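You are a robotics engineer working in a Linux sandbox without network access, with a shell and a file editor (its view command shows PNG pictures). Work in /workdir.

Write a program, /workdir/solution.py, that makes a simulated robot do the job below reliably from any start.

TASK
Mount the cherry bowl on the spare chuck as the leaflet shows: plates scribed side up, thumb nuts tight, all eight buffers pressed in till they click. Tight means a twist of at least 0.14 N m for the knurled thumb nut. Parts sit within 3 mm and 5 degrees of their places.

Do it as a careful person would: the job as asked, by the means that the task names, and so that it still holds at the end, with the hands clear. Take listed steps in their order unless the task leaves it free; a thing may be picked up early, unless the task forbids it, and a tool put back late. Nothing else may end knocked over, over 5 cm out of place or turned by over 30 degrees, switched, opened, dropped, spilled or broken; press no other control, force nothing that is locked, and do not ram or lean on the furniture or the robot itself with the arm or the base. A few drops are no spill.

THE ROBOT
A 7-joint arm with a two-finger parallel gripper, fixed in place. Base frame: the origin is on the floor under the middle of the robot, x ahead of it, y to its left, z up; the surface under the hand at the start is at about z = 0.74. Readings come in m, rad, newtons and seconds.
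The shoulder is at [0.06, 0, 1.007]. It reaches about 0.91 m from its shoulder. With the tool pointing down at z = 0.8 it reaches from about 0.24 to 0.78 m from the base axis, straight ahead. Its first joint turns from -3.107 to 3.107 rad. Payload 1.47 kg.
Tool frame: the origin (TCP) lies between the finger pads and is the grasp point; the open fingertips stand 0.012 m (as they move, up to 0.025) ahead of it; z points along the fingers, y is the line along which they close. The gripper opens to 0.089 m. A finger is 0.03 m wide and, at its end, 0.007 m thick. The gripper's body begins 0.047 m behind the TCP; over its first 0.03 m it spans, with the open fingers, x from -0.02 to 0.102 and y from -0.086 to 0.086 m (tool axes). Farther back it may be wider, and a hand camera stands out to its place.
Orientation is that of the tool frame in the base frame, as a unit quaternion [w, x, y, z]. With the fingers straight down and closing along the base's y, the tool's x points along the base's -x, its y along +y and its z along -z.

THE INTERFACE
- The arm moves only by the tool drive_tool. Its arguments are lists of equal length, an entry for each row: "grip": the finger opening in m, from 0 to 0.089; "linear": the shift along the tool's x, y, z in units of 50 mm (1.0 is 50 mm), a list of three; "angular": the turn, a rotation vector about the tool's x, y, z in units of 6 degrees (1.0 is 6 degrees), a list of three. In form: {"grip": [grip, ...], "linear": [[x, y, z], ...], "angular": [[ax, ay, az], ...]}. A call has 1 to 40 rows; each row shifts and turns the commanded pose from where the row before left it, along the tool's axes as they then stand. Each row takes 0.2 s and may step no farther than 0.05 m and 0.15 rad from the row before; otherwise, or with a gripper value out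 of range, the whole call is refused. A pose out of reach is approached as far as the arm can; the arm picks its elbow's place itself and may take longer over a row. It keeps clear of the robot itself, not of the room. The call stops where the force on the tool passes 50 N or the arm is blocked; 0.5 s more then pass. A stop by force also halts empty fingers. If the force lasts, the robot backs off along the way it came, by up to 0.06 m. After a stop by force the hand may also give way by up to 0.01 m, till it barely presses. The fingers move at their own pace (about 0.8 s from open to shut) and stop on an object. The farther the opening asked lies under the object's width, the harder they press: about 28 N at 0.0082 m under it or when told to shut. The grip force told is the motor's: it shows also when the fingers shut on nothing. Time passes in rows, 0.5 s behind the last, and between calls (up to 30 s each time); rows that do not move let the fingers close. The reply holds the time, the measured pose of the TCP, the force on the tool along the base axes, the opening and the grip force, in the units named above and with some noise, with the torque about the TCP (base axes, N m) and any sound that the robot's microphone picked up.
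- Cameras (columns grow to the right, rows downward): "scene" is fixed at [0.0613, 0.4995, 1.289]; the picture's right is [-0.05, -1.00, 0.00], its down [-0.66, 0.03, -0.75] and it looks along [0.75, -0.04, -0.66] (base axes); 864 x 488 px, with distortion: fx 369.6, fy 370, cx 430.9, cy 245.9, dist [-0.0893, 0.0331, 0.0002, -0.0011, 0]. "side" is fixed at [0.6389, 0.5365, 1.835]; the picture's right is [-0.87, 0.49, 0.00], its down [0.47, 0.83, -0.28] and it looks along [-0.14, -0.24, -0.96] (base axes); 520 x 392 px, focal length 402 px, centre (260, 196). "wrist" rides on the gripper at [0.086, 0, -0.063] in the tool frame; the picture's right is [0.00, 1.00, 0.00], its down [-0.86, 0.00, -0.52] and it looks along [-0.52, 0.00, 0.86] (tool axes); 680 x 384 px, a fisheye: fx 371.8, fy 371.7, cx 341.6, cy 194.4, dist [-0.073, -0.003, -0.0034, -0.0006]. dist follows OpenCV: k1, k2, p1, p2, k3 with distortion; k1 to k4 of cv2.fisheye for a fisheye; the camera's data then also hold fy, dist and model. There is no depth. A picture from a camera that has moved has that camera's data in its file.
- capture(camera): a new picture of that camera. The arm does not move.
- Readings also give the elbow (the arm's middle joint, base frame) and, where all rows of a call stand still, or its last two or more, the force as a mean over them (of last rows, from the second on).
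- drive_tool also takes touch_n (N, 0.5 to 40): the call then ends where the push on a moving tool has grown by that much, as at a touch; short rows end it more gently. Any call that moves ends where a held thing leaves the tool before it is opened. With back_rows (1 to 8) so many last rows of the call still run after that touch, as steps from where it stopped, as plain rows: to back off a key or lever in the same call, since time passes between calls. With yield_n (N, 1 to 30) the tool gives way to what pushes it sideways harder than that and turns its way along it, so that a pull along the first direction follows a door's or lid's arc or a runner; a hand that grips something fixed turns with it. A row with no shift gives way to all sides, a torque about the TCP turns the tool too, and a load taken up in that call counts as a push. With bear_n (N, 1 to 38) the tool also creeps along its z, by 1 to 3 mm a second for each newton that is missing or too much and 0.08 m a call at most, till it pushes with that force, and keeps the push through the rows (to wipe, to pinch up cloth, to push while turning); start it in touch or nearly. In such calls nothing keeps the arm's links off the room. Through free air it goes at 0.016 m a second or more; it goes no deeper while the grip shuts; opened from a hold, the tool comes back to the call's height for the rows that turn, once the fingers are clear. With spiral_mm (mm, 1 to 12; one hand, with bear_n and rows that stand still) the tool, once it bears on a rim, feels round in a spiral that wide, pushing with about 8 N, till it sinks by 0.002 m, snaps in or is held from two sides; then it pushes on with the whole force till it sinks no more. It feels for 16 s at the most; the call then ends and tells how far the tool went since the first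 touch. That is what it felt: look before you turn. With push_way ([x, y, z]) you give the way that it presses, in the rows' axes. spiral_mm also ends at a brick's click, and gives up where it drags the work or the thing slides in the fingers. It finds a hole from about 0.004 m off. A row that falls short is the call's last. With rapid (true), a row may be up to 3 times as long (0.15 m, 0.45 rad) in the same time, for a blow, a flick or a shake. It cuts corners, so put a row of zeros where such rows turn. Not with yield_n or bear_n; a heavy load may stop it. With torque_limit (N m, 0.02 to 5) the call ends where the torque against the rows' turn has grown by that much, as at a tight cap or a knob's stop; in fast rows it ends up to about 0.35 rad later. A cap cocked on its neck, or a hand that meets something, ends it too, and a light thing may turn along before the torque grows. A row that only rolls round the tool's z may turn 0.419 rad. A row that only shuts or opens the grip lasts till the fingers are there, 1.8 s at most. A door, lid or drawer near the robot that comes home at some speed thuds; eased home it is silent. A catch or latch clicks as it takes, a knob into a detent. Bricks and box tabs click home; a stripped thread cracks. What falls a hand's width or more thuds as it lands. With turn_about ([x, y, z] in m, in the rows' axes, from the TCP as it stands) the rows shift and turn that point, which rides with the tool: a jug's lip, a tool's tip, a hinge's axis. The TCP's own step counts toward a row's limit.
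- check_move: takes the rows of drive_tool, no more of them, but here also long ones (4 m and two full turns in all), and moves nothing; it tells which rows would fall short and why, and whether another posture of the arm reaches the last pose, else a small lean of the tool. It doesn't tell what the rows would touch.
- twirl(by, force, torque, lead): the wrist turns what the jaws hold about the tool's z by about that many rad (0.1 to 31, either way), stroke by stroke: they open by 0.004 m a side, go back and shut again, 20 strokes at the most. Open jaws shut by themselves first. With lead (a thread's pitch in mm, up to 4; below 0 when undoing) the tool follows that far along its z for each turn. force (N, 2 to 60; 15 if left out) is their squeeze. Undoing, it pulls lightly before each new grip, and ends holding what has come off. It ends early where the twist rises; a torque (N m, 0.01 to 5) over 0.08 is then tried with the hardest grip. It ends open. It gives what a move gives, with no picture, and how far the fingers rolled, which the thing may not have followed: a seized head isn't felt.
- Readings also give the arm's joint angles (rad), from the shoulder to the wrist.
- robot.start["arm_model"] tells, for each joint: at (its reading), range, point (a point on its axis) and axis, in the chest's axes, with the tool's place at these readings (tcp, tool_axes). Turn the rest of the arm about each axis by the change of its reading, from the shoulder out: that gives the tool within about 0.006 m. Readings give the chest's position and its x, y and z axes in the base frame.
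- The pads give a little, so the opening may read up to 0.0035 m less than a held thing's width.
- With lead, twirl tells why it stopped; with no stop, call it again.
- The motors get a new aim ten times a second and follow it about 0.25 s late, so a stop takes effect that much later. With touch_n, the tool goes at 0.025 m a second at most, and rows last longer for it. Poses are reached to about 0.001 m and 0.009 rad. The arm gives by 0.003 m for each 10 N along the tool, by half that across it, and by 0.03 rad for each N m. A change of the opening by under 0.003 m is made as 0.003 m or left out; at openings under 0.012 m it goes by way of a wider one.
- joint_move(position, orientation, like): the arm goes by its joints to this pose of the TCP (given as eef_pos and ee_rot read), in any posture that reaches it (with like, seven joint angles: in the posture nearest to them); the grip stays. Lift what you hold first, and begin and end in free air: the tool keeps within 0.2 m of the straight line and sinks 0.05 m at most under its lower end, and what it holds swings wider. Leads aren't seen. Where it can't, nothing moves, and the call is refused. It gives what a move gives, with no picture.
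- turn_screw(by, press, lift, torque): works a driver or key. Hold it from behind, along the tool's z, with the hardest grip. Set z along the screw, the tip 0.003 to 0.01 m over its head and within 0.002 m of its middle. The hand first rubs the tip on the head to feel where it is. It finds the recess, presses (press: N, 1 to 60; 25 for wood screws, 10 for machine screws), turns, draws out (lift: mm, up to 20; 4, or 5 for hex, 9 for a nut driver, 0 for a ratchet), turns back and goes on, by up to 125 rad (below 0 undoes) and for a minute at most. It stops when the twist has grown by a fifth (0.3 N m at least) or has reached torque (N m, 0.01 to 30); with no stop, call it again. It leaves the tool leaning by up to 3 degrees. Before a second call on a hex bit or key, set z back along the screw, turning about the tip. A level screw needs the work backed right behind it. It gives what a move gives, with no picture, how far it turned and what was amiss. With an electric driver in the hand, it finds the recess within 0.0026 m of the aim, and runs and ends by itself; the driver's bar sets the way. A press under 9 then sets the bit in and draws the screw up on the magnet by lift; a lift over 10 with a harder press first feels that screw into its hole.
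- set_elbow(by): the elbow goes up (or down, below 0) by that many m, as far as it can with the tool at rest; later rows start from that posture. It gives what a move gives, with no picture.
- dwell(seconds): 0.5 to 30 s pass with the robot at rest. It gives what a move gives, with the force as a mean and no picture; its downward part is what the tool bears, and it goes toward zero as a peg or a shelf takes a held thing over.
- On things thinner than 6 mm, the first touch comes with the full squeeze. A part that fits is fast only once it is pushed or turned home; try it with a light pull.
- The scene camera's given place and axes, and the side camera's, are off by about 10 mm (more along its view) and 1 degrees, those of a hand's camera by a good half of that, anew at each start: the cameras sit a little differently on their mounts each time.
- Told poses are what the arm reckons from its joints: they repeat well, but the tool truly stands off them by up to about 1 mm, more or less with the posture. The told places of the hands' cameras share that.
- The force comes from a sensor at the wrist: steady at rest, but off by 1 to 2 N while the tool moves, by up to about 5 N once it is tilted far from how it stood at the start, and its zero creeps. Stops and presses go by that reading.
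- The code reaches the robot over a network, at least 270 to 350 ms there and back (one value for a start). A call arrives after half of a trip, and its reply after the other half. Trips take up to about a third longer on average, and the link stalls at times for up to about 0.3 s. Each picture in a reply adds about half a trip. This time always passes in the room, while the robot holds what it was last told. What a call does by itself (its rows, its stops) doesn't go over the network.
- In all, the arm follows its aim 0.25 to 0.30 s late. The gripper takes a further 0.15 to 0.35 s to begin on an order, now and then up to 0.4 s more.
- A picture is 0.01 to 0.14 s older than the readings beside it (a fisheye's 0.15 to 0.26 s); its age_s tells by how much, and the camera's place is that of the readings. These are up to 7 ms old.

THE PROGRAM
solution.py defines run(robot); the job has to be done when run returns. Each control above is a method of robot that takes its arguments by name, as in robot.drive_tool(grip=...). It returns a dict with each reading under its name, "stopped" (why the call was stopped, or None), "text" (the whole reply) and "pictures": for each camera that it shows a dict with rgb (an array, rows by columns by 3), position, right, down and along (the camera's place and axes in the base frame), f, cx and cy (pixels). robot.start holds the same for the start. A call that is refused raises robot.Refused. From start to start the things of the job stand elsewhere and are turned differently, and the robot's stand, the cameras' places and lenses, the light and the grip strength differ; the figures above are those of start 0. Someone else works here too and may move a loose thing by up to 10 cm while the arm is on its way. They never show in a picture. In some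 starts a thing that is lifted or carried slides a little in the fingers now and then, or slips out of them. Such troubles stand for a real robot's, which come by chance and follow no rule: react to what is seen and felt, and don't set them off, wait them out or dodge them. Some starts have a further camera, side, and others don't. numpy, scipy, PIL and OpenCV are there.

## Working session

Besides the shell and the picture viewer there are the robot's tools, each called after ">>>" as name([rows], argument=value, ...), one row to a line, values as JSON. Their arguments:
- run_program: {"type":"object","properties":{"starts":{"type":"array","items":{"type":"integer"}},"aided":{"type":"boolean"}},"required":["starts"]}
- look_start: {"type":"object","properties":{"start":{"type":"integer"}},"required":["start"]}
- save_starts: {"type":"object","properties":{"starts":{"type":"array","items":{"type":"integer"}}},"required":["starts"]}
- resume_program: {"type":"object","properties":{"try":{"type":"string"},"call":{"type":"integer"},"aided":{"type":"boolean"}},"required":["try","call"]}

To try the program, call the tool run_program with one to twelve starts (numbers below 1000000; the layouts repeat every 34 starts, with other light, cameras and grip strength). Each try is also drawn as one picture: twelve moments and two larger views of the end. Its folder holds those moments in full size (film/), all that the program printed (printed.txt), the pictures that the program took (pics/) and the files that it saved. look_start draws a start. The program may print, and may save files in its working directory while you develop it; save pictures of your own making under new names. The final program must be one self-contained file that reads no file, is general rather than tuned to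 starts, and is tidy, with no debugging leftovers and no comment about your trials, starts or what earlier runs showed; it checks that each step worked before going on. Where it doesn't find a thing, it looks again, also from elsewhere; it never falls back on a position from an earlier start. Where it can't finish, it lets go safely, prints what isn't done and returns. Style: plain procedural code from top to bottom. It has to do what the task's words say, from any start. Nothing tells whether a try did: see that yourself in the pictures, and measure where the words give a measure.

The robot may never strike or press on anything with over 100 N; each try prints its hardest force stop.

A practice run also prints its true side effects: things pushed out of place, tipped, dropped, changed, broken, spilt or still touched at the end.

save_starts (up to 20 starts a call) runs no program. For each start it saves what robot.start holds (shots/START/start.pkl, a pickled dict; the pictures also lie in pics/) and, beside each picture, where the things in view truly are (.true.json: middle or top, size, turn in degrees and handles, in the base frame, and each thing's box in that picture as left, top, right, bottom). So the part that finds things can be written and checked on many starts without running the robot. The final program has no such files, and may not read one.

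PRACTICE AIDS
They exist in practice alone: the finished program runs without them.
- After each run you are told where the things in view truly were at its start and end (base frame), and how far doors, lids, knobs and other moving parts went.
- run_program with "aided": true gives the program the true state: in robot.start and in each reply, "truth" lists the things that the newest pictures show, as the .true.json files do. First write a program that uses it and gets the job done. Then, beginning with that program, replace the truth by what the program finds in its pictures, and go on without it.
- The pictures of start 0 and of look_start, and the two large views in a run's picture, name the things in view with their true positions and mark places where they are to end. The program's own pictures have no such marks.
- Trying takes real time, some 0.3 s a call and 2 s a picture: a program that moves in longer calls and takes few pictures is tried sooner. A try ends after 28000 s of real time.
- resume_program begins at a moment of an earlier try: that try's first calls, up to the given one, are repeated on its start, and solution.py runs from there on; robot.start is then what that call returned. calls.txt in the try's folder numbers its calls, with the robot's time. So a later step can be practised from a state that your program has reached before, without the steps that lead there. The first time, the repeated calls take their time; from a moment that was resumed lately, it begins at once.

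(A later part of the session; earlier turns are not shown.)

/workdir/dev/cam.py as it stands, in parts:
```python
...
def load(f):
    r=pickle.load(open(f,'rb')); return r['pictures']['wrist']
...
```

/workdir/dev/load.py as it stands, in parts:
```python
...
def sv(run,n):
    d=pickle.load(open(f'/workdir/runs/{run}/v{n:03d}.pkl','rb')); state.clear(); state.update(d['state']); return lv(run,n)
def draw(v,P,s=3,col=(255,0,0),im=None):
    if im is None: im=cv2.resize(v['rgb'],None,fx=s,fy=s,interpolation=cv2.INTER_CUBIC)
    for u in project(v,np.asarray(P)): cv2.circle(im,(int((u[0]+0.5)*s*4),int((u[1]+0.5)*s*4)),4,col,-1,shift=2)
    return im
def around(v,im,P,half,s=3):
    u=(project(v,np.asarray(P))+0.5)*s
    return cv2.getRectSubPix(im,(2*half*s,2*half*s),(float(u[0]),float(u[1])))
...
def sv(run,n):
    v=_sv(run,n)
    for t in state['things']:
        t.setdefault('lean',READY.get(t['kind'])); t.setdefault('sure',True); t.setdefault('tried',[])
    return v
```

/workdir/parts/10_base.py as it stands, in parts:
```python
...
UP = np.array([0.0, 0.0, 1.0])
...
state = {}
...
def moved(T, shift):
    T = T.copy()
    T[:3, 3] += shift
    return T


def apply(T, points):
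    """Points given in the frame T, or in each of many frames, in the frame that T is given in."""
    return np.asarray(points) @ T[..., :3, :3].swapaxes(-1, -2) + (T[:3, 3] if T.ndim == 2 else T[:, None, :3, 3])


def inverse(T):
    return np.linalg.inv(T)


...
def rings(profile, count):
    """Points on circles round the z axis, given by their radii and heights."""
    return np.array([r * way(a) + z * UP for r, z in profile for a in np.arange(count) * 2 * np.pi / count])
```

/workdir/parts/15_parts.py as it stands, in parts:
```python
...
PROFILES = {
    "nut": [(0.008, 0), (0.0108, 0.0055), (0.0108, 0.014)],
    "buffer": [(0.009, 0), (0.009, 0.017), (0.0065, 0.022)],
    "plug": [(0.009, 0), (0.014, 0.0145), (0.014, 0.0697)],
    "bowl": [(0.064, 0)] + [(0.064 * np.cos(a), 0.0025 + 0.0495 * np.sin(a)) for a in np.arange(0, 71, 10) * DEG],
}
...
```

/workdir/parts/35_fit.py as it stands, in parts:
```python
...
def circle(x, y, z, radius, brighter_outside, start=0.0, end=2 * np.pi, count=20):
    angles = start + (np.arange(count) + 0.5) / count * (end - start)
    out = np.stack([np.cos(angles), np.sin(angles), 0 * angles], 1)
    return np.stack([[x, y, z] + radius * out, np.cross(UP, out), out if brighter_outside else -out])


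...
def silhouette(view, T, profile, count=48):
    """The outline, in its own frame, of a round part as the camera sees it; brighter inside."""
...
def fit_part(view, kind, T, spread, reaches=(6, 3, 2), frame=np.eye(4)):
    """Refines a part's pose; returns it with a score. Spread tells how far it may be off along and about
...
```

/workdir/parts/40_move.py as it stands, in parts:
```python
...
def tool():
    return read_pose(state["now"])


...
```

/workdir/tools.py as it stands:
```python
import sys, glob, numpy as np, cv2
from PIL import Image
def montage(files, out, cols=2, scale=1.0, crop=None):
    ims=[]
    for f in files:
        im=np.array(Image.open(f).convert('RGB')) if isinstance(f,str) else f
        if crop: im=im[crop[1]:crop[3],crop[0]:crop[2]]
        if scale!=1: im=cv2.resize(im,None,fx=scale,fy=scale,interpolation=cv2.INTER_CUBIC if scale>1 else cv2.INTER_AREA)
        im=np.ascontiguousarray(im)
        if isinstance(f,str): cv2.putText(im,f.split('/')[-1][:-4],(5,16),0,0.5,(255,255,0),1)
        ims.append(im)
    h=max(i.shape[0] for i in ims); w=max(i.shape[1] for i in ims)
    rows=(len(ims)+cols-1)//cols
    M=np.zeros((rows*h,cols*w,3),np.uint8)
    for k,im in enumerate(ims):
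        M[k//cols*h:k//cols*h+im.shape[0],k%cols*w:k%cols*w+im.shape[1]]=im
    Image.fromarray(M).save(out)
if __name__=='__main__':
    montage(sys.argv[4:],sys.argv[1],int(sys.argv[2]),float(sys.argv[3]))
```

```bash
cd /workdir && cat parts/60_survey.py parts/70_grasp.py
```

```text
# ---------------------------------------------------------------- getting to know the bench

def begin(robot):
    """Takes the arm's model and the wrist camera's told mount from the start. Returns the first view."""
    start, picture = robot.start, robot.start["pictures"]["wrist"]
    state["model"] = {key: np.array(value, float) for key, value in start["arm_model"].items()}
    state["model"]["chest"] = np.array(start["chest position"])
    axes = np.array([picture["right"], picture["down"], picture["along"]]).T
    camera = pose(picture["position"], Rotation.from_matrix(axes).as_rotvec())
    state.update(now=start, held=None, grip=OPEN, clicks=0, lost=None, undone=[], mount=inverse(read_pose(start)) @ camera, things=[])
    add("column", flat(*state["model"]["point"][0][:2], BENCH))
    return make_view(picture, tool(), start["finger_gap"])


def add(kind, T):
    """Lists a thing. Lean: degrees off the vertical if it rests on the bench, else None. Sure: whether that is
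    known. Range: how poor the view was that gave its pose."""
    state["things"].append({"kind": kind, "T": T, "lean": READY.get(kind), "sure": False, "range": 1.0,
                            "seat": None, "troubles": 0, "tried": []})
    return state["things"][-1]


def among(thing, things):
    return any(thing is other for other in things)


def forget(thing):
    state["things"] = [other for other in state["things"] if other is not thing]
    state["lost"] = thing


def every(*kinds):
    return [thing for thing in state["things"] if thing["kind"] in kinds]


def find_chuck(robot, view):
    """Sweeps the camera, high over the benches, till a second look from above confirms the chuck."""
    shoulder, ahead = state["model"]["point"][0], bearing(tool()[:3, 3])
    for turn in (None, 0, -25, 25, -50, 50, -80, 80, -110, 110):
        if turn is not None:
            side = wrap(ahead + turn * DEG)
            view = look_at(robot, apply(flat(*shoulder[:2], BENCH, side), (0.5, 0, JAW_HEIGHT)), 0.37, side, (30, 40))
        score, T = spot_chuck(view) if view else (0, None)
        if score > 1.75:
            view = look_at(robot, T[:3, 3], 0.37, bearing(T[:3, 3]), (30, 40, 50))
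            score, T = spot_chuck(view) if view else (0, None)
            if score > 1.9:
                side = bearing(T[:3, 3])
                state["bench"] = flat(*T[:2, 3], BENCH, side + wrap(yaw_of(T) - side, np.pi / 2))
                add("chuck", moved(state["bench"], JAW_HEIGHT * UP))
                return view
    raise Failed("the chuck was not found")


def leaflet_outline():
    low, rise = np.array([0, LEAFLET_HALF, 0.001]), 0.2 * np.array([np.sin(LEAFLET_LEAN), 0, np.cos(LEAFLET_LEAN)])
    other = low * [1, -1, 1]
    return np.concatenate([line(low, other, (1, 0, 0), 40), line(low, low + rise, (0, -1, 0), 15),
                           line(other, other + rise, (0, 1, 0), 15)], 1)


def find_leaflet(robot):
    """Finds the edges of the leaflet that leans behind the chuck."""
    outline, bench = leaflet_outline(), state["bench"]
    points, inward = outline[0, ::3], outline[2, ::3]
    frames = [bench @ flat(x, y, 0, yaw) for x, y, yaw in
              grid(np.arange(0.1, 0.32, 0.005), np.arange(-0.12, 0.12, 0.006), np.arange(-12, 12.1, 2) * DEG)]
    for side in (0, 0.1, -0.1):
        view = look_at(robot, apply(bench, (0.17, side, 0)), 0.43, yaw_of(bench), (30, 40, 50))
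        if view is None:
            continue
        inside, outside = (project(view, np.array([apply(T, points + d * inward) for T in frames]))
                           for d in (0.005, -0.005))
        scores = (colours(view, inside)["grey"] * colours(view, outside)["bench"]).mean(1)
        if scores.max() > 0.4:
            T = frames[scores.argmax()]
            x, _ = fit([view], lambda x, _: (placed(T @ flat(x[0], x[1], 0, x[2]), outline), None), np.zeros(3),
                       (0.005, 0.005, 0.02), "r")
            add("leaflet", T @ flat(x[0], x[1], 0, x[2]))
            return
    raise Failed("the leaflet's stand was not made out")


def look_round_chuck(robot):
    """Views of the chuck from all sides, near and far, upright and tilted, in the picture's middle and off it."""
    chuck, views = every("chuck")[0], []
    ahead = bearing(chuck["T"][:3, 3])
    for yaw, tilt, distance, aside in ((0, 45, 0.2, 0.04), (50, 0, 0.17, -0.045), (100, 30, 0.22, 0.05),
                                       (145, 0, 0.16, -0.035), (0, 0, 0.16, -0.04), (-50, 25, 0.16, 0.045),
                                       (-100, 0, 0.22, -0.05), (-145, 15, 0.16, 0.035)):
        target = chuck["T"][:3, 3] + aside * way(ahead + (yaw + 90) * DEG)
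        views.append(look_at(robot, target, distance, ahead + yaw * DEG, (tilt, tilt - 10, tilt + 10), chuck))
    return [view for view in views if view]


def calibrate(views):
    """Finds the chuck's exact pose and the camera's true mount together."""
    chuck, told = every("chuck")[0], state["mount"]
    rough = chuck["T"]
    spots = [(view, *spot_chuck(view)) for view in views]
    spots = [(view, T) for view, score, T in spots if score > 1.7 and apart(T[:3, 3], rough[:3, 3]) < 0.04]
    if len(spots) < 5:
        raise Failed("the chuck was not seen well enough")
    spread = np.array([0.01, 0.01, 0.05, 0.006, 0.006, 0.006, 0.012, 0.012, 0.012])

    def poses(x):
        return rough @ flat(x[0], x[1], 0, x[2]), told @ pose(x[3:6], x[6:])

    def errors(x):
        T, mount = poses(x)
        return np.concatenate([(project(view, T[:3, 3], mount) - project(view, spot[:3, 3])) / 3 for view, spot in spots]
                              + [[wrap(yaw_of(spot) - yaw_of(T), np.pi / 2) / 0.04 for _, spot in spots], x / spread])

    def model(x, view):
        T, mount = poses(x)
        return placed(T, chuck_outline(view, rough)), mount

    near = least_squares(errors, np.zeros(9), x_scale=spread, loss="soft_l1").x
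    x, score = fit([view for view, _ in spots], model, near, spread, "g", (10, 8, 5, 3, 2, 2))
    if score < 0.45:
        raise Failed("the camera could not be calibrated on the chuck")
    chuck["T"], state["mount"] = poses(x)


def spot_rack(view):
    """Score and pose of what looks most like the wooden rack."""
    maps, places = level_map(view, 0.018, 3 * MM)
    yaws, scores = np.arange(0, 180, 4) * DEG, []
    for yaw in yaws:
        x, y = np.abs(patch(0.12, 3 * MM, yaw))
        outside = np.maximum(x - RACK_SIZE[0], y - RACK_SIZE[1])
        scores.append(share(maps["wood"], outside < 0) - share(maps["wood"], (outside > 0) & (outside < 0.012)))
    score, T = peaks(scores, yaws, places, -9, 0.1, 1)[0]
    return score * on_bench(T[:3, 3]), moved(T, -0.018 * UP)


def on_bench(place):
    """Whether a place, or each of many, lies on the job's own bench."""
    x, y, _ = apply(inverse(state["bench"]), place).T
    return (x > -0.3) & (x < 0.36) & (y > -0.52) & (y < 0.58)


def in_sight(view, point, hiding):
    """Whether a point is in the picture, with no finger and none of these solids before it."""
    eye = camera_pose(view)[:3, 3]
    sight = np.linspace(point, eye, 60)
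    return (sample(view["free"], project(view, point + grid([-0.008, 0.008], [-0.008, 0.008], [0]))).min() > 0.99
            and distances(sight, hiding, False).min() > 0)


def note(view):
    """Brings the list of loose parts up to date with those that lie ready in a view, and returns these."""
    eye, shown = camera_pose(view)[:3, 3], []
    fixed = obstacles(*[thing for thing in loose(*COUNTS) if ready(thing)])
    for kind in COUNTS:
        for guess in guesses(view, kind) if free_seats(kind) else []:
            found = {"kind": kind, "T": guess}
            if not on_bench(middle_of(found)) or not in_sight(view, middle_of(found), fixed):
                continue
            found["T"], found["score"] = fit_resting(view, kind, guess, (4, 2.5, 2))
            if found["score"] < LEAST_SCORE[kind]:
                continue
            middle = middle_of(found)
            found["range"] = np.linalg.norm(middle - eye) ** 2 / (eye[2] - middle[2]) / found["score"]
            same = [thing for thing in loose(kind) if apart(middle_of(thing), middle) < SIZES[kind]]
            thing = min(same, key=lambda other: apart(middle_of(other), middle)) if same else add(kind, guess)
            if ready(thing):
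                if found["range"] < 1.2 * thing["range"] or apart(middle_of(thing), middle) > 0.02 * found["range"]:
                    thing.update(found)
                shown.append(thing)
    for thing in loose(*COUNTS):
        spots = project(view, middle_of(thing) + grid([-0.003, 0.003], [-0.003, 0.003], [0]))
        if not among(thing, shown) and colours(view, spots)["bench"].min() > 0:
            forget(thing)
    return shown


def loose(*kinds):
    return [thing for thing in every(*kinds) if thing["seat"] is None and thing is not state["held"]]


def ready(thing):
    return thing["lean"] == READY[thing["kind"]]


def missing():
    return [kind for kind in COUNTS if len(every(kind)) < COUNTS[kind]]


def bench_looks(turn=None):
    """Targets, distances and yaws for views that cover the bench."""
    spots = apply(state["bench"], [(-0.11, -0.3, 0), (0.13, -0.3, 0), (0.13, 0, 0), (-0.11, 0, 0), (-0.11, 0.33, 0),
                                   (0.13, 0.33, 0)])
    return [(spot, 0.33, None if turn is None else bearing(spot) + turn) for spot in spots]


def survey(robot):
    """Looks over the whole bench for the parts and the rack, from other sides too if the rack does not show."""
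    for turn in (None, 0, 1.5):
        views = [view for view in (look_at(robot, *look) for look in bench_looks(turn)) if view]
        score, T, view = max(((*spot_rack(view), view) for view in views), key=lambda spot: spot[0])
        if score > 0.5:
            add("rack", fit_resting(view, "rack", T, (6, 3, 2))[0])
        for view in views:
            note(view)
        if every("rack"):
            break
    for thing in loose(*COUNTS):
        thing["sure"] = True


def locate(robot, thing):
    """Finds a part's pose, whatever it is, from above and from three sides. Forgets it and returns False if it is not there."""
    kind, middle, slanting = thing["kind"], middle_of(thing), (0, 10, 55, 20, 45)
    looks = [(middle, 0.165 + 1.7 * SIZES[kind], bearing(middle) + turn, tilts, thing)
             for turn, tilts in ((-2, slanting), (0, slanting), (0, (30, 40, 20)), (2, slanting))]
    views = [view for view in (look_at(robot, *look) for look in looks) if view]
    score, T, lean = pose_in(views, kind, middle, obstacles(thing)) if views else (0, None, None)
    LOG("LOCATE", kind, score, lean, T is not None and middle_of({**thing, "T": T}), T is not None and np.arccos(T[2, 2]) / DEG)
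    if score < 0.25:
        forget(thing)
        return False
    thing.update(T=T, lean=lean, sure=True, range=np.inf)
    return True


def inspect(robot, thing):
    """Makes sure how a part lies, by a close look from above or else from the sides. Returns whether it is there."""
    for doubt in (False, True):
        if doubt and not locate(robot, thing):
            return False
        if thing["sure"] and ready(thing):
            thing["range"] = np.inf
            view = look_at(robot, middle_of(thing), 0.19, None, (30, 40, 20, 55), thing)
            if view and among(thing, note(view)) and thing["score"] > 0.55:
                return True
            if not among(thing, state["things"]):
                return False
    return True


def search(robot, turn):
    """Looks where a part was last lost, round the chuck and over the bench, till no part is missing."""
    lost, chuck, tried = state["lost"], every("chuck")[0]["T"][:3, 3], []
    looks = [(chuck - 0.05 * UP + 0.07 * way(yaw), 0.26, yaw, (0, -10, 10, 20))
             for yaw in bearing(chuck) + turn + np.arange(4) * np.pi / 2] + bench_looks(turn)
    if lost:
        spot = middle_of(lost) * [1, 1, 0] + BENCH * UP
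        looks = [(spot, 0.3), (spot, 0.3, bearing(spot) + turn, (0, 15, 45))] + looks
    for look in looks:
        view = look_at(robot, *look) if missing() else None
        if view:
            note(view)
            for kind in missing():
                for place in strays(view, kind):
                    if kind in missing() and all(apart(place, other) > 0.02 for other in tried):
                        tried.append(place)
                        stray = add(kind, pose())
                        stray["T"] = pose(place - middle_of(stray))
                        locate(robot, stray)
    state["lost"] = None


# ---------------------------------------------------------------- choosing a grasp

def seat_pose(kind, k):
    """Where the k-th part of a kind belongs."""
    chuck = every("chuck")[0]["T"]
    if kind == "plate":
        return chuck @ flat(0, 0, 0, k * np.pi / 2)
    if kind == "nut":
        return seat_pose("plate", k) @ pose(plate_holes()[0])
    if kind == "buffer":
        return seat_pose("plate", k // 2) @ pose(plate_holes()[2 + k % 2])
    return chuck @ pose((0, 0, PLATE_THICK if kind == "bowl" else BORE_FLOOR))


def free_seats(kind):
    return [k for k in range(COUNTS[kind]) if all(thing["seat"] != k for thing in every(kind))]


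def pinch(place, yaw, tilt, width):
    """Tool pose at which the fingers, shut to width, reach down to place: by the middle of their ends
    when upright, by their lower corners when tilted."""
    T = hand((0, 0, 0), yaw, tilt)
    tip = apply(T, (-0.015 * np.clip(tilt / (30 * DEG), -1, 1), 0, tip_reach(width)))
    tip[2] = apply(T, (-0.015 * np.sign(tilt), 0, tip_reach(width)))[2]
    return moved(T, place - tip)


def make_grasp(T, width, lay, cost, back=UP):
    """A grasp: the tool's pose, the width held, the hand's tilt for setting the part down, and the way back."""
    return {"tool": T, "width": width, "lay": lay * DEG, "cost": cost, "back": back}


def useful_pinches(thing):
    """Grasps that take a part to its seat if it lies ready, or else turn it toward lying ready."""
    kind, T, lean = thing["kind"], thing["T"], thing["lean"]
    width, yaws = WIDTHS[kind], np.arange(0, 360, 15) * DEG

    def low(point, height=0.0015):
        return apply(T, point) * [1, 1, 0] + (BENCH + height) * UP

    if kind == "plate":
        tilts = {0: [(0, 0)], 180: [(62, -50), (55, -57)]}.get(lean, [])
        return [make_grasp(pinch(low((0.0538, 0, 0)), yaw_of(T) + side, tilt * DEG, width), width, lay, 0)
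                for side in (-np.pi / 2, np.pi / 2) for tilt, lay in tilts]
    if lean == 0 and kind != "buffer":
        place = low((0, 0, 0), {"nut": 0.003, "plug": 0.05, "bowl": 0.0485}[kind])
        return [make_grasp(pinch(place, yaw, 0, width), width, 0, 0) for yaw in yaws]
    if lean is None or kind == "bowl":
        return []
    if lean == 90:
        to_foot, start = np.arctan2(-T[1, 2], -T[0, 2]), 0.035 if kind == "plug" else 0
        return [make_grasp(pinch(low((0, 0, start + along)), to_foot, tilt * DEG, width), width,
                           tilt if kind == "buffer" else tilt - 90, cost)
                for tilt, along, cost in ((64, 0.0125, 0.05), (58, 0.0135, 0), (52, 0.0155, 0.1), (45, 0.018, 0.3))]
    place = low((0, 0, 0), 0.02 if kind == "plug" else 0.0015)
    return [make_grasp(pinch(place + 0.01 * way(yaw), yaw, -10 * DEG, width), width, 66, 0) for yaw in yaws]


def rough_pinches(thing):
    """Grasps that do for moving a part, however it lies. The hand comes in along its fingers."""
    kind, T, found = thing["kind"], thing["T"], []
    if kind == "plate":
        face = T if T[2, 2] > 0 else T @ FLIP
        ways = [(0.0538 * way(off) + height * UP, off + side, WIDTHS[kind], 3 * abs(off) + 100 * height)
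                for off in np.array([0, -12, 12]) * DEG for side in (-np.pi / 2, np.pi / 2) for height in (0.0015, 0.005)]
    elif kind == "bowl":
        face, ways = T, [(0.0485 * UP, yaw, WIDTHS[kind], 0) for yaw in np.arange(0, 360, 15) * DEG]
    else:
        face, ways, middle = pose(), [], middle_of(thing)
        for turn in np.arange(0, 360, 15) * DEG:
            yaw = np.arctan2(T[1, 2], T[0, 2]) + turn
            spread = (apply(T, outline_points(kind)) - middle) @ way(yaw + np.pi / 2)
            place = middle + (spread.max() + spread.min()) / 2 * way(yaw + np.pi / 2)
            askew = 0.8 * np.hypot(T[0, 2], T[1, 2]) * abs(np.sin(2 * turn)) + 50 * (np.ptp(spread) - WIDTHS[kind])
            ways += [(place + aside * way(yaw) - depth * UP, yaw, np.ptp(spread), askew + 50 * abs(aside) - 100 * depth)
                     for aside, depth in ((0, 0.007), (0, 0.004), (-0.01, 0.007), (0.01, 0.007))]
    for place, yaw, width, cost in ways:
        place[2] = place[2] if kind in ("plate", "bowl") else max(place[2], BENCH + 0.0015)
        for tilt in (0, -20, 15, 30, 45, 56, 64) if width < 0.065 else ():
            goal = face @ pinch(place, yaw, tilt * DEG, width)
            found.append(make_grasp(goal, width, tilt, cost + abs(tilt) * DEG + 1 - abs(goal[2, 2]), -goal[:3, 2]))
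    return found


def way_out(thing):
    """The shift that draws a part out from under the chuck's jaws and plates; none if it is not under them."""
    points = apply(thing["T"], outline_points(thing["kind"])) - every("chuck")[0]["T"][:3, 3]
    depth = PLATE_OUTER + 0.01 - np.hypot(*points[points[:, 2] < -0.01, :2].T).min(initial=1)
    return way(np.arctan2(*points.mean(0)[1::-1])) * np.clip(depth, 0, 0.05) + 0.004 * UP * (depth > 0)


def feasible(thing, options):
    """Those of the grasps that are in reach and clear, each with its opening, best first."""
    found, out, solid_list = [], way_out(thing), obstacles(thing)
    for millimetres in {round(option["width"] / 0.002) * 2 for option in options}:
        group = [option for option in options if round(option["width"] / 0.002) * 2 == millimetres]
        paths = [[moved(option["tool"], shift) for shift in (0 * UP, out, 0.02 * option["back"], 0.045 * option["back"])]
                 for option in group]
        for spare, extra in ((14, 0), (7, 0.8)):
            opening = (millimetres + spare) * MM
            costs = rate(paths, hand_points(opening, False), 0.001, solid_list)
            found += [{**option, "opening": opening, "cost": option["cost"] + cost + extra}
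                      for option, cost in zip(group, costs) if cost < np.inf]
    return sorted(found, key=lambda option: option["cost"])


def seating(thing, in_hand, opening):
    """The best free seat for a part held like this: its number and the part's pose there; None if there is none."""
    kind = thing["kind"]
    short = 0.0046 if kind == "buffer" else 0.0005
    spins = [0] if kind == "plate" else np.arange(0, 360, 15) * DEG
    options = [(k, seat_pose(kind, k) @ flat(0, 0, 0, spin)) for k in free_seats(kind) for spin in spins]
    paths = [[moved(T @ inverse(in_hand), rise * UP) for rise in (short, 0.015, 0.03)] for _, T in options]
    costs = rate(paths, hand_points(opening, False), 0.0003, obstacles(thing))
    costs += [2 * apart(middle_of({**thing, "T": T}), middle_of(thing)) for _, T in options]
    return options[costs.argmin()] if costs.min() < np.inf else None


def useful_grasp(thing):
    """The best of the useful grasps that can be carried out, or None."""
    for grasp in feasible(thing, useful_pinches(thing))[:4]:
        if not ready(thing) or seating(thing, inverse(grasp["tool"]) @ thing["T"], grasp["opening"]):
            return grasp
    return None


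def resting_pose(thing):
    """The tool's pose that lays the held part on a free piece of the bench near by, if possible so that it
    can be given a useful grasp there. None if there is no room."""
    kind, grasp, others = thing["kind"], thing["grasp"], obstacles(thing)
    size, chuck = {"plate": 0.06, "bowl": 0.064, "plug": 0.035}.get(kind, 0.015), every("chuck")[0]["T"][:3, 3]
    spots = apply(state["bench"], grid(np.arange(-0.18, 0.17, 0.03), np.arange(-0.39, 0.43, 0.03), [0]))
    reach = np.linalg.norm((spots - state["model"]["point"][0])[:, :2], axis=1)
    room = distances(spots, others) - size
    good = (room > 0.008) & (reach > 0.3) & (reach < 0.66) & (np.linalg.norm((spots - chuck)[:, :2], axis=1) > 0.135 + size)
    costs = 3 * np.linalg.norm(spots - middle_of(thing), axis=1) + 4 * np.abs(reach - 0.5) - 15 * np.minimum(room, 0.06)
    order, fallback = [k for k in np.argsort(costs) if good[k]], None
    laid = lifted(hand((0, 0, 0), 0, grasp["lay"]), 0, hand_points(grasp["width"]))
    laid = moved(laid, -apply(laid @ thing["in_hand"], outline_points(kind)).mean(0) * [1, 1, 0])
    lean = 90 * round(np.arccos(np.clip((laid @ thing["in_hand"])[2, 2], -1, 1)) / (90 * DEG))
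    for batch in (order[:8], order[8:40:2], order[40::4]):
        options = [(costs[k], flat(*spots[k, :2], 0, yaw) @ laid) for k in batch for yaw in np.arange(0, 360, 20) * DEG]
        if not options:
            continue
        paths = [[moved(T, 0.001 * UP), T @ pose((0, 0, -0.06))] for _, T in options]
        totals = [cost for cost, _ in options] + rate(paths, hand_points(grasp["opening"], False), 0.004, others)
        for k in np.argsort(totals)[:(totals < np.inf).sum()][:60]:
            goal = options[k][1]
            fallback = goal if fallback is None else fallback
            next_grasp = useful_grasp({**thing, "T": goal @ thing["in_hand"], "lean": lean})
            if next_grasp and next_grasp["cost"] < 1:
                return goal
    return fallback
```

```bash
cd /workdir && cat parts/80_handle.py parts/90_job.py; cat dev/load.py; cat dev/t10.py; cat dev/e8.py; cat dev/drops.json
```

```text
# ---------------------------------------------------------------- taking and putting

def push_down(robot, force, rows=8, **options):
    """Bears straight down with a force for a moment."""
    return drive(robot, [], rest=rows, bear_n=force, push_way=(-tool()[2, :3]).tolist(), **options)


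def above(goal):
    return tool()[2, 3] - goal[2, 3]


def rise(robot, height, grip=None):
    drive(robot, [moved(tool(), height * UP)], grip, step=0.025)


def pick(robot, thing, grasp):
    """Takes a part up; one that lies ready after a last look at it from close by."""
    kind, goal = thing["kind"], grasp["tool"]
    travel(robot, moved(goal, 0.04 * grasp["back"]), grasp["opening"])
    thing["sure"] = False
    if ready(thing):
        found, score = fit_resting(snap(robot), kind, thing["T"], (8, 4, 2))
        shift = apart(middle_of({**thing, "T": found}), middle_of(thing))
        LOG("hover", kind, shift * 1000, score)
        if score < 0.3 or shift > 4 * MM:
            raise Setback("the %s is not where it was" % kind)
        goal, thing["T"] = found @ inverse(thing["T"]) @ goal, found
    if drive(robot, [goal], touch_n=4) and miss(goal) > 3 * MM:
        raise Setback("the fingers met something on their way to the %s" % kind)
    drive(robot, [], 0, rest=1)
    drive(robot, [], rest=2)
    if not holding() or not WIDTHS[kind] - 0.009 < state["now"]["finger_gap"] < grasp["width"] + 0.004:
        drive(robot, [], grasp["opening"], rest=1)
        raise Setback("the fingers did not shut on the %s" % kind)
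    thing.update(in_hand=inverse(tool()) @ thing["T"], grasp=grasp)
    thing["in_hand"][1, 3] = (inverse(goal) @ thing["T"])[1, 3]
    state["held"] = thing
    out = moved(tool(), way_out(thing))
    if drive(robot, [out, moved(out, 0.02 * UP)], step=0.008, touch_n=20):
        release(robot, thing["T"])
        raise Setback("the %s did not come free" % kind)


def release(robot, T, seat=None, back=0.045 * UP):
    """Opens the fingers and draws the hand back, leaving the held part at T."""
    thing, state["held"] = state["held"], None
    thing.update(T=T, seat=seat, range=np.inf)
    drive(robot, [], thing["grasp"]["opening"], rest=1)
    drive(robot, [moved(tool(), back)], step=0.015)


def set_down(robot):
    """Lowers the held part till it touches a free piece of the bench, or, if there is none, what is under it."""
    thing = state["held"]
    goal = resting_pose(thing)
    if goal is None:
        goal = moved(tool(), -lowest(tool(), hand_points(thing["grasp"]["width"])) * UP)
    else:
        travel(robot, moved(goal, 0.018 * UP))
    drive(robot, [moved(goal, -0.004 * UP)], step=0.003, touch_n=2)
    thing["sure"] = ready(thing)
    if thing["kind"] == "plate":
        thing["grasp"]["opening"] = max(thing["grasp"]["opening"], OPEN * (thing["lean"] == 180))
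    release(robot, tool() @ thing["in_hand"], back=-0.06 * tool()[:3, 2])


def drag(robot, plate):
    """Slides a plate that cannot be pinched toward the robot, under the shut fingertips. Returns whether it could."""
    middle, others = middle_of(plate), obstacles(plate)
    options = []
    for turn in np.arange(-80, 81, 20) * DEG:
        step = -0.02 * way(bearing(middle) + turn)
        room = clearance(np.array([moved(plate["T"], k * step) for k in range(4)]), outline_points("plate"), others)
        if room[1:].min() > min(room[0], 0.003):
            options += [(abs(turn) + tilt, pinch(middle + 0.006 * UP + 0.75 * step, bearing(middle), tilt, 0), 3 * step)
                        for tilt in np.array([20, 35, 50]) * DEG]
    if not options:
        return False
    paths = [[T, moved(T, 0.03 * UP), moved(T, shift)] for _, T, shift in options]
    costs = [cost for cost, _, _ in options] + rate(paths, hand_points(0), 0.001, others)
    if costs.min() == np.inf:
        return False
    _, start, shift = options[costs.argmin()]
    travel(robot, moved(start, 0.025 * UP), 0)
    if not drive(robot, [moved(start, -0.003 * UP)], step=0.003, touch_n=2) or above(start) > 0.004:
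        raise Setback("the fingertips did not find the plate")
    push_down(robot, 5, 4)
    drive(robot, [moved(tool(), shift)], step=0.004, bear_n=5, push_way=(-tool()[2, :3]).tolist())
    rise(robot, 0.04)
    plate["T"] = moved(plate["T"], shift)
    return True


# ---------------------------------------------------------------- seating the parts

def check_grip(robot):
    """Looks at the held plate or nut, which may have slid down in the fingers, and corrects its pose in the hand."""
    thing, view = state["held"], snap(robot)
    kind, T = thing["kind"], tool() @ thing["in_hand"]
    spread = (0.003, 0.001, 0.002, 0.01, 0.04, 0.06) if kind == "plate" else (0.0005, 0, 0.002, 0, 0, 0)
    fits = [fit_part(view, kind, moved(T, -slide * UP), spread, (10, 6, 3, 2), tool()) for slide in (0, 0.003, 0.006)]
    found, score = max(fits, key=lambda one: one[1] - 20 * np.linalg.norm((one[0] - T)[:3, 3]))
    LOG("grip", kind, (inverse(tool()) @ found - thing["in_hand"])[:3, 3] * 1000, turn_of(inverse(T) @ found) / DEG, score)
    if score > 0.45:
        thing["in_hand"] = inverse(tool()) @ found


def insert(robot, T, start, depth):
    """Lowers the held part toward its pose T, from a start height, till it is no more than depth above it.
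    Returns the tool's pose at which it would be home."""
    thing = state["held"]
    travel(robot, moved(T @ inverse(thing["in_hand"]), start * UP))
    for _ in range(2):
        if thing["kind"] in ("plate", "nut"):
            check_grip(robot)
        goal = T @ inverse(thing["in_hand"])
        drive(robot, [moved(goal, (start - 0.002) * UP)], rest=3)
        drive(robot, [moved(goal, -0.003 * UP)], step=0.003, touch_n=4)
        LOG("touch", (tool() - goal)[:3, 3] * 1000)
        push_down(robot, 5, yield_n=1.5)
        LOG("bear", (tool() - goal)[:3, 3] * 1000)
        if above(goal) > depth:
            push_down(robot, 8, 5, spiral_mm=4)
            LOG("spiral", (tool() - goal)[:3, 3] * 1000)
        if above(goal) <= depth:
            return goal
        rise(robot, start - above(goal) + 0.002)
    raise Setback("the %s would not go in" % thing["kind"])


def check_seated(robot, thing, spread):
    """Looks whether a part is on its seat, and returns how far it is above it. If it is not, it counts as loose again."""
    kind, T = thing["kind"], thing["T"]
    found, score = fit_part(snap(robot), kind, T, spread, (8, 4, 2))
    LOG("seated", kind, (found - T)[:3, 3] * 1000, turn_of(inverse(T) @ found) / DEG, score)
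    if score < 0.35 or apart(found[:3, 3], T[:3, 3]) > 3.5 * MM or np.linalg.norm(turn_of(inverse(T) @ found)) > 12 * DEG:
        unseat(thing)
    return found[2, 3] - T[2, 3]


def unseat(thing):
    thing.update(seat=None, lean=None, sure=False)
    raise Setback("the %s is not on its seat" % thing["kind"])


def seat_plate(robot, thing, k, T):
    insert(robot, T, 0.03, 0.0025)
    release(robot, T, k)
    if check_seated(robot, thing, (0.001, 0.001, 0.002, 0.02, 0.02, 0.02)) > 3.5 * MM:
        unseat(thing)


def seat_nut(robot, thing, k, T):
    goal = insert(robot, T, 0.018, 0.0074)
    state["held"] = None
    thing.update(T=T, seat=k)
    for _ in range(8):
        state["now"] = robot.twirl(by=24, force=15, torque=0.22, lead=1.0)
        tight = "rose to the torque" in state["now"]["text"] and above(goal) < 3.5 * MM
        if tight or above(goal) < -3.5 * MM:
            break
        if state["now"]["stopped"]:
            state["now"] = robot.twirl(by=-2, force=30, lead=-1.0)
    LOG("nut", (tool() - goal)[:3, 3] * 1000)
    drive(robot, [], thing["grasp"]["opening"], rest=1)
    rise(robot, 0.04)
    if check_seated(robot, thing, (0.0005, 0.0005, 0.004, 0, 0, 0)) > 2.5 * MM or not tight:
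        state["undone"].append("a thumb nut did not run down tight")


def seat_buffer(robot, thing, k, T):
    clicks = state["clicks"]
    insert(robot, T, 0.018, 0.0055)
    release(robot, T, k)
    check_seated(robot, thing, (0.001, 0.001, 0.004, 0.1, 0.1, 0))
    options = [pinch(apply(T, (0, 0, 0.022)), yaw, 0, 0) for yaw in np.arange(0, 360, 15) * DEG]
    goal = options[rate([[option] for option in options], hand_points(0), 0.002, obstacles(thing)).argmin()]
    travel(robot, moved(goal, 0.016 * UP), 0)
    drive(robot, [moved(goal, -0.003 * UP)], step=0.003, touch_n=3)
    LOG("top", (tool() - goal)[:3, 3] * 1000)
    for force in (15, 26, 38):
        push_down(robot, force)
        LOG("press", force, (tool() - goal)[:3, 3] * 1000, state["clicks"] - clicks)
        if state["clicks"] > clicks:
            break
    else:
        drive(robot, [moved(tool(), -0.005 * UP)], step=0.0005, touch_n=9)
        LOG("press more", (tool() - goal)[:3, 3] * 1000, state["clicks"] - clicks)
    rise(robot, 0.045)
    check_seated(robot, thing, (0.0003, 0.0003, 0.004, 0, 0, 0))
    if state["clicks"] == clicks:
        state["undone"].append("a buffer gave no click")


def seat_plug(robot, thing, k, T):
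    insert(robot, T, 0.028, 0.003)
    push_down(robot, 15, yield_n=2)
    push_down(robot, 1, 4, yield_n=1)
    release(robot, T, k)
    view = snap(robot)
    pad = colours(view, project(view, apply(T, rings([(0.004, 0.07), (0.011, 0.07)], 12))))["dark"].mean()
    LOG("pad", pad)
    if pad < 0.6:
        unseat(thing)


def seat_bowl(robot, thing, k, T):
    insert(robot, T, 0.045, 0.003)
    push_down(robot, 15, yield_n=2)
    push_down(robot, 1, 4, yield_n=1)
    release(robot, T, k)
    if check_seated(robot, thing, (0.002, 0.002, 0.004, 0, 0, 0)) > 5 * MM:
        unseat(thing)


# ---------------------------------------------------------------- the job

def recover(robot):
    """After a setback: what the hand still holds is put down on the bench, what it has lost is given up for
    lost, and the hand draws back."""
    thing = state["held"]
    if thing and holding():
        rise(robot, 0.02)
        set_down(robot)
        return
    if thing:
        state["held"], thing["T"] = None, tool() @ thing["in_hand"]
        forget(thing)
    drive(robot, [moved(tool() @ pose((0, 0, -0.03)), 0.01 * UP)], step=0.02)


def in_the_way(thing):
    """Whether a loose part lies on the chuck, or so near it that the plates would shut it in."""
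    limit = {"nut": 0.125, "buffer": 0.13, "plug": 0.14, "bowl": 0.16, "plate": 0.135}[thing["kind"]]
    return apart(middle_of(thing), every("chuck")[0]["T"][:3, 3]) < limit and thing["troubles"] < 4


def next_part(kind):
    """The part to deal with next while those of a kind are being seated, or None."""
    chuck = every("chuck")[0]["T"][:3, 3]
    parts = [thing for thing in loose(*COUNTS) if thing["kind"] == kind or (kind == "plate" and in_the_way(thing))]
    return min(parts, default=None,
               key=lambda one: (one["troubles"] // 2, one["kind"] == kind, one["sure"] and ready(one),
                                not feasible(one, useful_pinches(one)), apart(middle_of(one), chuck)))


def move_aside(robot, thing):
    """Lays a part on a free piece of the bench. If it cannot be pinched, drags it or moves its nearest neighbour."""
    options = feasible(thing, rough_pinches(thing))
    if not options:
        if thing["kind"] == "plate" and thing["lean"] is not None and drag(robot, thing):
            return
        others = [other for other in loose(*COUNTS) if other is not thing and apart(middle_of(other), middle_of(thing)) < 0.13]
        thing = min(others, default=None, key=lambda other: distances(middle_of(thing)[None], solids(other))[0])
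        LOG("NO WAY", thing and thing["kind"])
        if thing is None or not inspect(robot, thing):
            return
        options = feasible(thing, rough_pinches(thing))
    fresh = [option for option in options if all(np.abs(option["tool"] - old)[:3].max() > 0.2 for old in thing["tried"])]
    if options:
        grasp = (fresh or options)[0]
        thing["tried"].append(grasp["tool"])
        pick(robot, thing, grasp)
        set_down(robot)
        thing["tried"].pop()


def advance(robot, kind, seat, attempt):
    """Takes one step toward having all parts of a kind seated."""
    if state["lost"] or not loose(kind):
        search(robot, 1.2 * (attempt % 3 - 1))
    thing = next_part(kind)
    if thing is None or not inspect(robot, thing):
        return
    thing["troubles"] += 1
    grasp = useful_grasp(thing) if thing["kind"] == kind else None
    LOG("PART", thing["kind"], middle_of(thing), thing["lean"], "direct" if grasp else "aside")
    if grasp is None:
        move_aside(robot, thing)
        return
    pick(robot, thing, grasp)
    place = seating(thing, thing["in_hand"], grasp["opening"]) if ready(thing) else None
    if place:
        seat(robot, thing, *place)
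    else:
        set_down(robot)


def seat_all(robot, kind, seat):
    """Works till all parts of a kind are seated, recovering from setbacks."""
    upset, empty_handed = False, 0
    for attempt in range(14 + 4 * COUNTS[kind]):
        try:
            if upset:
                recover(robot)
            upset = False
            CHECK(kind)
            if not free_seats(kind):
                return
            advance(robot, kind, seat, attempt)
        except (Setback, robot.Refused) as setback:
            LOG("SETBACK", setback)
            upset = True
        empty_handed = 0 if len(every(kind)) >= COUNTS[kind] or loose(kind) else empty_handed + 1
        if empty_handed > 4:
            raise Failed("a %s was not found" % kind)
    raise Failed("%d of the %ss could not be seated" % (len(free_seats(kind)), kind))


def assemble(robot):
    for kind, seat in (("plate", seat_plate), ("nut", seat_nut), ("buffer", seat_buffer), ("plug", seat_plug),
                       ("bowl", seat_bowl)):
        seat_all(robot, kind, seat)
    rise(robot, 0.06, OPEN)


def get_to_know(robot):
    view = find_chuck(robot, begin(robot))
    find_leaflet(robot)
    calibrate([view] + look_round_chuck(robot))
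    survey(robot)
    state["lost"] = None
    search(robot, 0)
import pickle, glob, json, numpy as np, sys
sys.path.insert(0,'/workdir')
import tools
np.set_printoptions(precision=4,suppress=True,linewidth=200)
exec(''.join(open(f).read() for f in sorted(glob.glob('/workdir/parts/*.py'))))
def LOG(*a): pass
def told_camera(w):
    C=np.eye(4); C[:3,:3]=Rotation.from_matrix(np.array([w['right'],w['down'],w['along']]).T).as_matrix(); C[:3,3]=w['position']; return C
def read_pose(r):
    q=r['ee_rot']; return pose(r['eef_pos'],Rotation.from_quat(list(q[1:])+[q[0]]).as_rotvec())
def init(i):
    s=pickle.load(open(f'/workdir/shots/{i%34}/start.pkl','rb'))
    state.clear()
    state['model']={k:np.array(v,float) for k,v in s['arm_model'].items()}; state['model']['chest']=np.array(s['chest position'])
    state['mount']=inverse(read_pose(s))@told_camera(s['pictures']['wrist'])
    state['now']=s; state['things']=[]; state['held']=None; state['grip']=OPEN
    return s
def truth(i):
    T={}
    for c in ('scene','wrist','side'):
        for t in json.load(open(f'/workdir/shots/{i%34}/pics/000_{c}.true.json'))['things']:
            T[(t['name'],tuple(t['centre']))]=t
    return list(T.values())
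def lv(run,n,keep=False):
    d=pickle.load(open(f'/workdir/runs/{run}/v{n:03d}.pkl','rb'))
    if not keep: state['mount']=d['mount']
    v=make_view(d['pic'],d['tool'],d['gap']); v['d']=d; return v
def mont(run,ns,cols=3,scale=0.8,crop=None,out='/workdir/tmp/m.png'):
    ims=[]
    for n in ns:
        im=pickle.load(open(f'/workdir/runs/{run}/v{n:03d}.pkl','rb'))['pic']['rgb'].copy()
        if crop: im=np.ascontiguousarray(im[crop[1]:crop[3],crop[0]:crop[2]])
        cv2.putText(im,str(n),(5,20),0,0.6,(255,255,0),2); ims.append(im)
    tools.montage(ims,out,cols,scale)
def true_T(t):
    k=t['name'].split()[-1]; c=t['centre']; y=t['yaw']*DEG
    if k=='plate': return flat(c[0],c[1],BENCH,y)@pose((-0.0522,0,0))
    if k=='buffer': return lying(np.array(c)+0.0045*way(y),y)
    return flat(c[0],c[1],BENCH,0)
def ck(run,n=-1):
    d=pickle.load(open(sorted(glob.glob(f'/workdir/runs/{run}/c*.pkl'))[n],'rb')); state.clear(); state.update(d['state'])
def sv(run,n):
    d=pickle.load(open(f'/workdir/runs/{run}/v{n:03d}.pkl','rb')); state.clear(); state.update(d['state']); return lv(run,n)
def draw(v,P,s=3,col=(255,0,0),im=None):
    if im is None: im=cv2.resize(v['rgb'],None,fx=s,fy=s,interpolation=cv2.INTER_CUBIC)
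    for u in project(v,np.asarray(P)): cv2.circle(im,(int((u[0]+0.5)*s*4),int((u[1]+0.5)*s*4)),4,col,-1,shift=2)
    return im
def around(v,im,P,half,s=3):
    u=(project(v,np.asarray(P))+0.5)*s
    return cv2.getRectSubPix(im,(2*half*s,2*half*s),(float(u[0]),float(u[1])))
_sv=sv
def sv(run,n):
    v=_sv(run,n)
    for t in state['things']:
        t.setdefault('lean',READY.get(t['kind'])); t.setdefault('sure',True); t.setdefault('tried',[])
    return v
exec(open('/workdir/dev/load.py').read())
import time
def LOG(*a): print('  ',*[np.round(x,2) if isinstance(x,(np.ndarray,float)) else x for x in a],end='')
for run,ns,kind,P in (('023_start6',[48,49,50],'nut',(0.5121,0.2634,0.751)),('023_start6',[67,68,69],'nut',(0.4797,0.2645,.751)),('023_start6',[70,71,72],'nut',(0.4784,0.2659,.75)),('023_start6',[27,28,29],'nut',(0.6018,0.0242,.75)),
      ('022_start1',[21,22,23],'plate',(0.505,-0.122,.75)),('022_start1',[28,29,30],'plate',(0.416,0.022,.75)),('021_start1',[55,56,57],'nut',(0.449,0.012,0.83)),('021_start1',[62,63,64],'bowl',(0.42,0.058,0.75)),('020_start1',[64,65,66],'buffer',(0.377,0.278,.75)),('018_start3',[157],'plug',(0.565,0.177,.75)),('018_start5',[72],'nut',(0.646,0.089,.75))):
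    views=[sv(run,n) for n in ns]; P=np.array(P)
    for t in loose(kind):
        if apart(middle_of(t),P)<0.02 or kind=='plug': forget(t)
    print(run,ns[0],end=''); sc,T,lean=pose_in(views,kind,P,obstacles())
    print('  ->',round(sc,2),lean,middle_of({'kind':kind,'T':T}),'tilt %.1f az %.0f'%(np.arccos(T[2,2])/DEG,np.arctan2(T[1,2],T[0,2])/DEG))
for run,n in (('023_start6',57),('023_start6',58),('023_start6',53),('023_start3',47),('023_start6',46),('023_start5',46),('023_start6',36)):
    v=sv(run,n); snap=lambda r:v
    if state['held']: check_grip(None); print()
import json as _json
def run(robot):
    robot = Counted(robot)
    job = _json.load(open("/workdir/dev/drops.json"))
    RESUME(robot, job["ck"])
    chuck = every("chuck")[0]["T"]
    for i, (kind, x, y, height, yaw, speed) in enumerate(job["drops"]):
        try:
            cands = [t for t in loose(kind) if not t.get("used") and final_grasp(t)]
            if not cands: print("none", kind); continue
            thing = cands[0]; thing["used"] = True
            if not inspect(robot, thing): continue
            grasp = final_grasp(thing); pick(robot, thing, grasp)
            k, T = seating(thing, thing["in_hand"], grasp["opening"])
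            if kind == "plate": T = chuck @ flat(0, 0, 0, yaw * DEG)
            T = moved(T, apply(chuck, (x, y, 0)) - middle_of({**thing, "T": T}))
            T = moved(T, (BENCH + height - apply(T, outline_points(kind))[:, 2].min()) * UP)
            goal = T @ inverse(thing["in_hand"])
            shift = -speed * 0.2 * way(np.arctan2(y, x))
            travel(robot, moved(goal, -3 * shift))
            state["held"] = None; forget(thing)
            drive(robot, [moved(goal, k * shift) for k in (-2, -1, 0, 1, 2)], grasp["width"] + 0.012)
            rise(robot, 0.05)
            spot = apply(chuck, (x, y, -0.04))
            n0 = _log["n"]
            look_at(robot, spot, 0.33)
            tr = _pk.load(open("v%03d.pkl" % _log["n"], "rb"))["truth"]
            tr = [t for t in (tr["things"] if isinstance(tr, dict) else tr) if t["name"].endswith(kind)]
            tr = [t for t in tr if all(np.linalg.norm(middle_of(o) - t["centre"]) > 0.012 for o in every(kind))]
            t = min(tr, key=lambda t: apart(t["centre"], spot)) if tr else None
            if t: spot = np.array(t["centre"])
            side = bearing(spot)
            for turn in (0, 2, -2):
                look_at(robot, spot, 0.22, side + turn, (30, 40))
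            print(i, kind, (x, y, height, speed), "views", n0 + 1, _log["n"], t and (np.round(np.array(t["centre"]) - chuck[:3, 3] * [1, 1, 0] - BENCH * UP, 3).tolist(), t["tilt"], t["yaw"]))
            if t: add(kind, moved(T, np.array(t["centre"]) - middle_of({**thing, "T": T})))["used"] = True
        except Setback as e:
            print(i, e); recover(robot)
{"ck":"/workdir/runs/018_start1/c0032.pkl","drops":[
["plate",0.0,-0.088,0.10,-90,0.05],["plate",-0.064,0.0,0.10,180,0.05],["plate",0.0,0.078,0.10,90,0.05],["plate",-0.12,0.33,0.04,90,0.1]]}
```

View /workdir/start0/pics/000_scene.png

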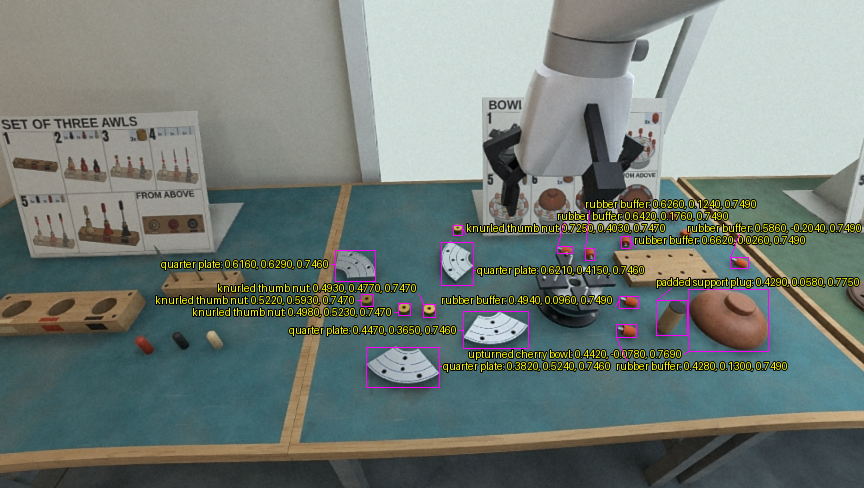

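```bash
cd /workdir && cat > dev/t11.py <<'EOF'
exec(open('/workdir/dev/load.py').read())
def LOG(*a): print('  ',*[np.round(x,2) if isinstance(x,(np.ndarray,float)) else x for x in a],end='')
import re
ims=[]
for run in ('023_start6','023_start3','023_start5'):
    L=open(f'/workdir/runs/{run}/log.txt').read().split('\n')
    sn=0
    for l in L:
        w=l.split()
        if len(w)>3 and w[2]=='snap': sn=int(w[3])
        if len(w)>3 and w[2]=='grip' and w[3]=='nut':
            v=sv(run,sn); snap=lambda r:v
            print(run,sn,end='')
            T0=tool()@state['held']['in_hand']
            for var in ('sil','top'):
                held=state['held']; ih=held['in_hand'].copy()
                def part_outline(kind,view,T,var=var):
                    if var=='sil': return silhouette(view,T,PROFILES[kind]),'brassy'
                    return np.concatenate([circle(0, 0, 0.014, 0.01068, False, count=24), circle(0, 0, 0.014, 0.003, True)], 1), "yellow"
                fits=[fit_part(v,'nut',moved(T0,-s*UP),(0.0005 if var=='top' else 0,0,0.002,0,0,0),(10,6,3,2),tool()) for s in (0,0.003,0.006)]
                f,sc=max(fits,key=lambda one: one[1]-20*np.linalg.norm((one[0]-T0)[:3,3]))
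                print('  ',var,np.round((inverse(tool())@f-ih)[[0,2],3]*1000,1),round(sc,2),end='')
            print()
            ims.append(around(v,draw(v,apply(T0,rings(PROFILES['nut'],24))),T0[:3,3],50))
tools.montage(ims,'/workdir/tmp/m.png',5,1.0)
EOF
python3 dev/t11.py
```

```text
023_start6 53   sil [0.  0.5] 0.85   top [-0.  0.] 0.31
023_start6 57   sil [-0.   2.9] 0.58   top [0.1 2.3] 0.56
023_start6 58   sil [0.  1.8] 0.44   top [-0.5  1.6] 0.56
023_start6 61   sil [-0.   0.2] 0.67   top [ 0.2 -0.3] 0.71
023_start6 65   sil [-0.   0.7] 0.74   top [-0. -0.] 0.69
023_start3 47   sil [0.  4.8] 0.49   top [0.6 5. ] 1.0
023_start3 50   sil [-0.  -0.8] 0.77   top [ 0.3 -0.7] 1.0
023_start3 54   sil [-0.  -1.1] 0.48   top [ 0.1 -0.7] 1.0
023_start3 58   sil [-0.   0.1] 0.62   top [-0.2 -0.2] 0.61
023_start3 62   sil [0.  0.2] 0.69   top [ 0.2 -0.3] 0.63
023_start5 61   sil [ 0.  -0.3] 0.35   top [-0.4 -0.4] 0.92
023_start5 65   sil [ 0.  -0.1] 0.6   top [-0.3 -0.3] 0.81
023_start5 69   sil [0.  0.5] 0.46   top [-0.3  0.2] 0.69
023_start5 73   sil [0.  0.2] 0.63   top [0. 0.] 0.36
```

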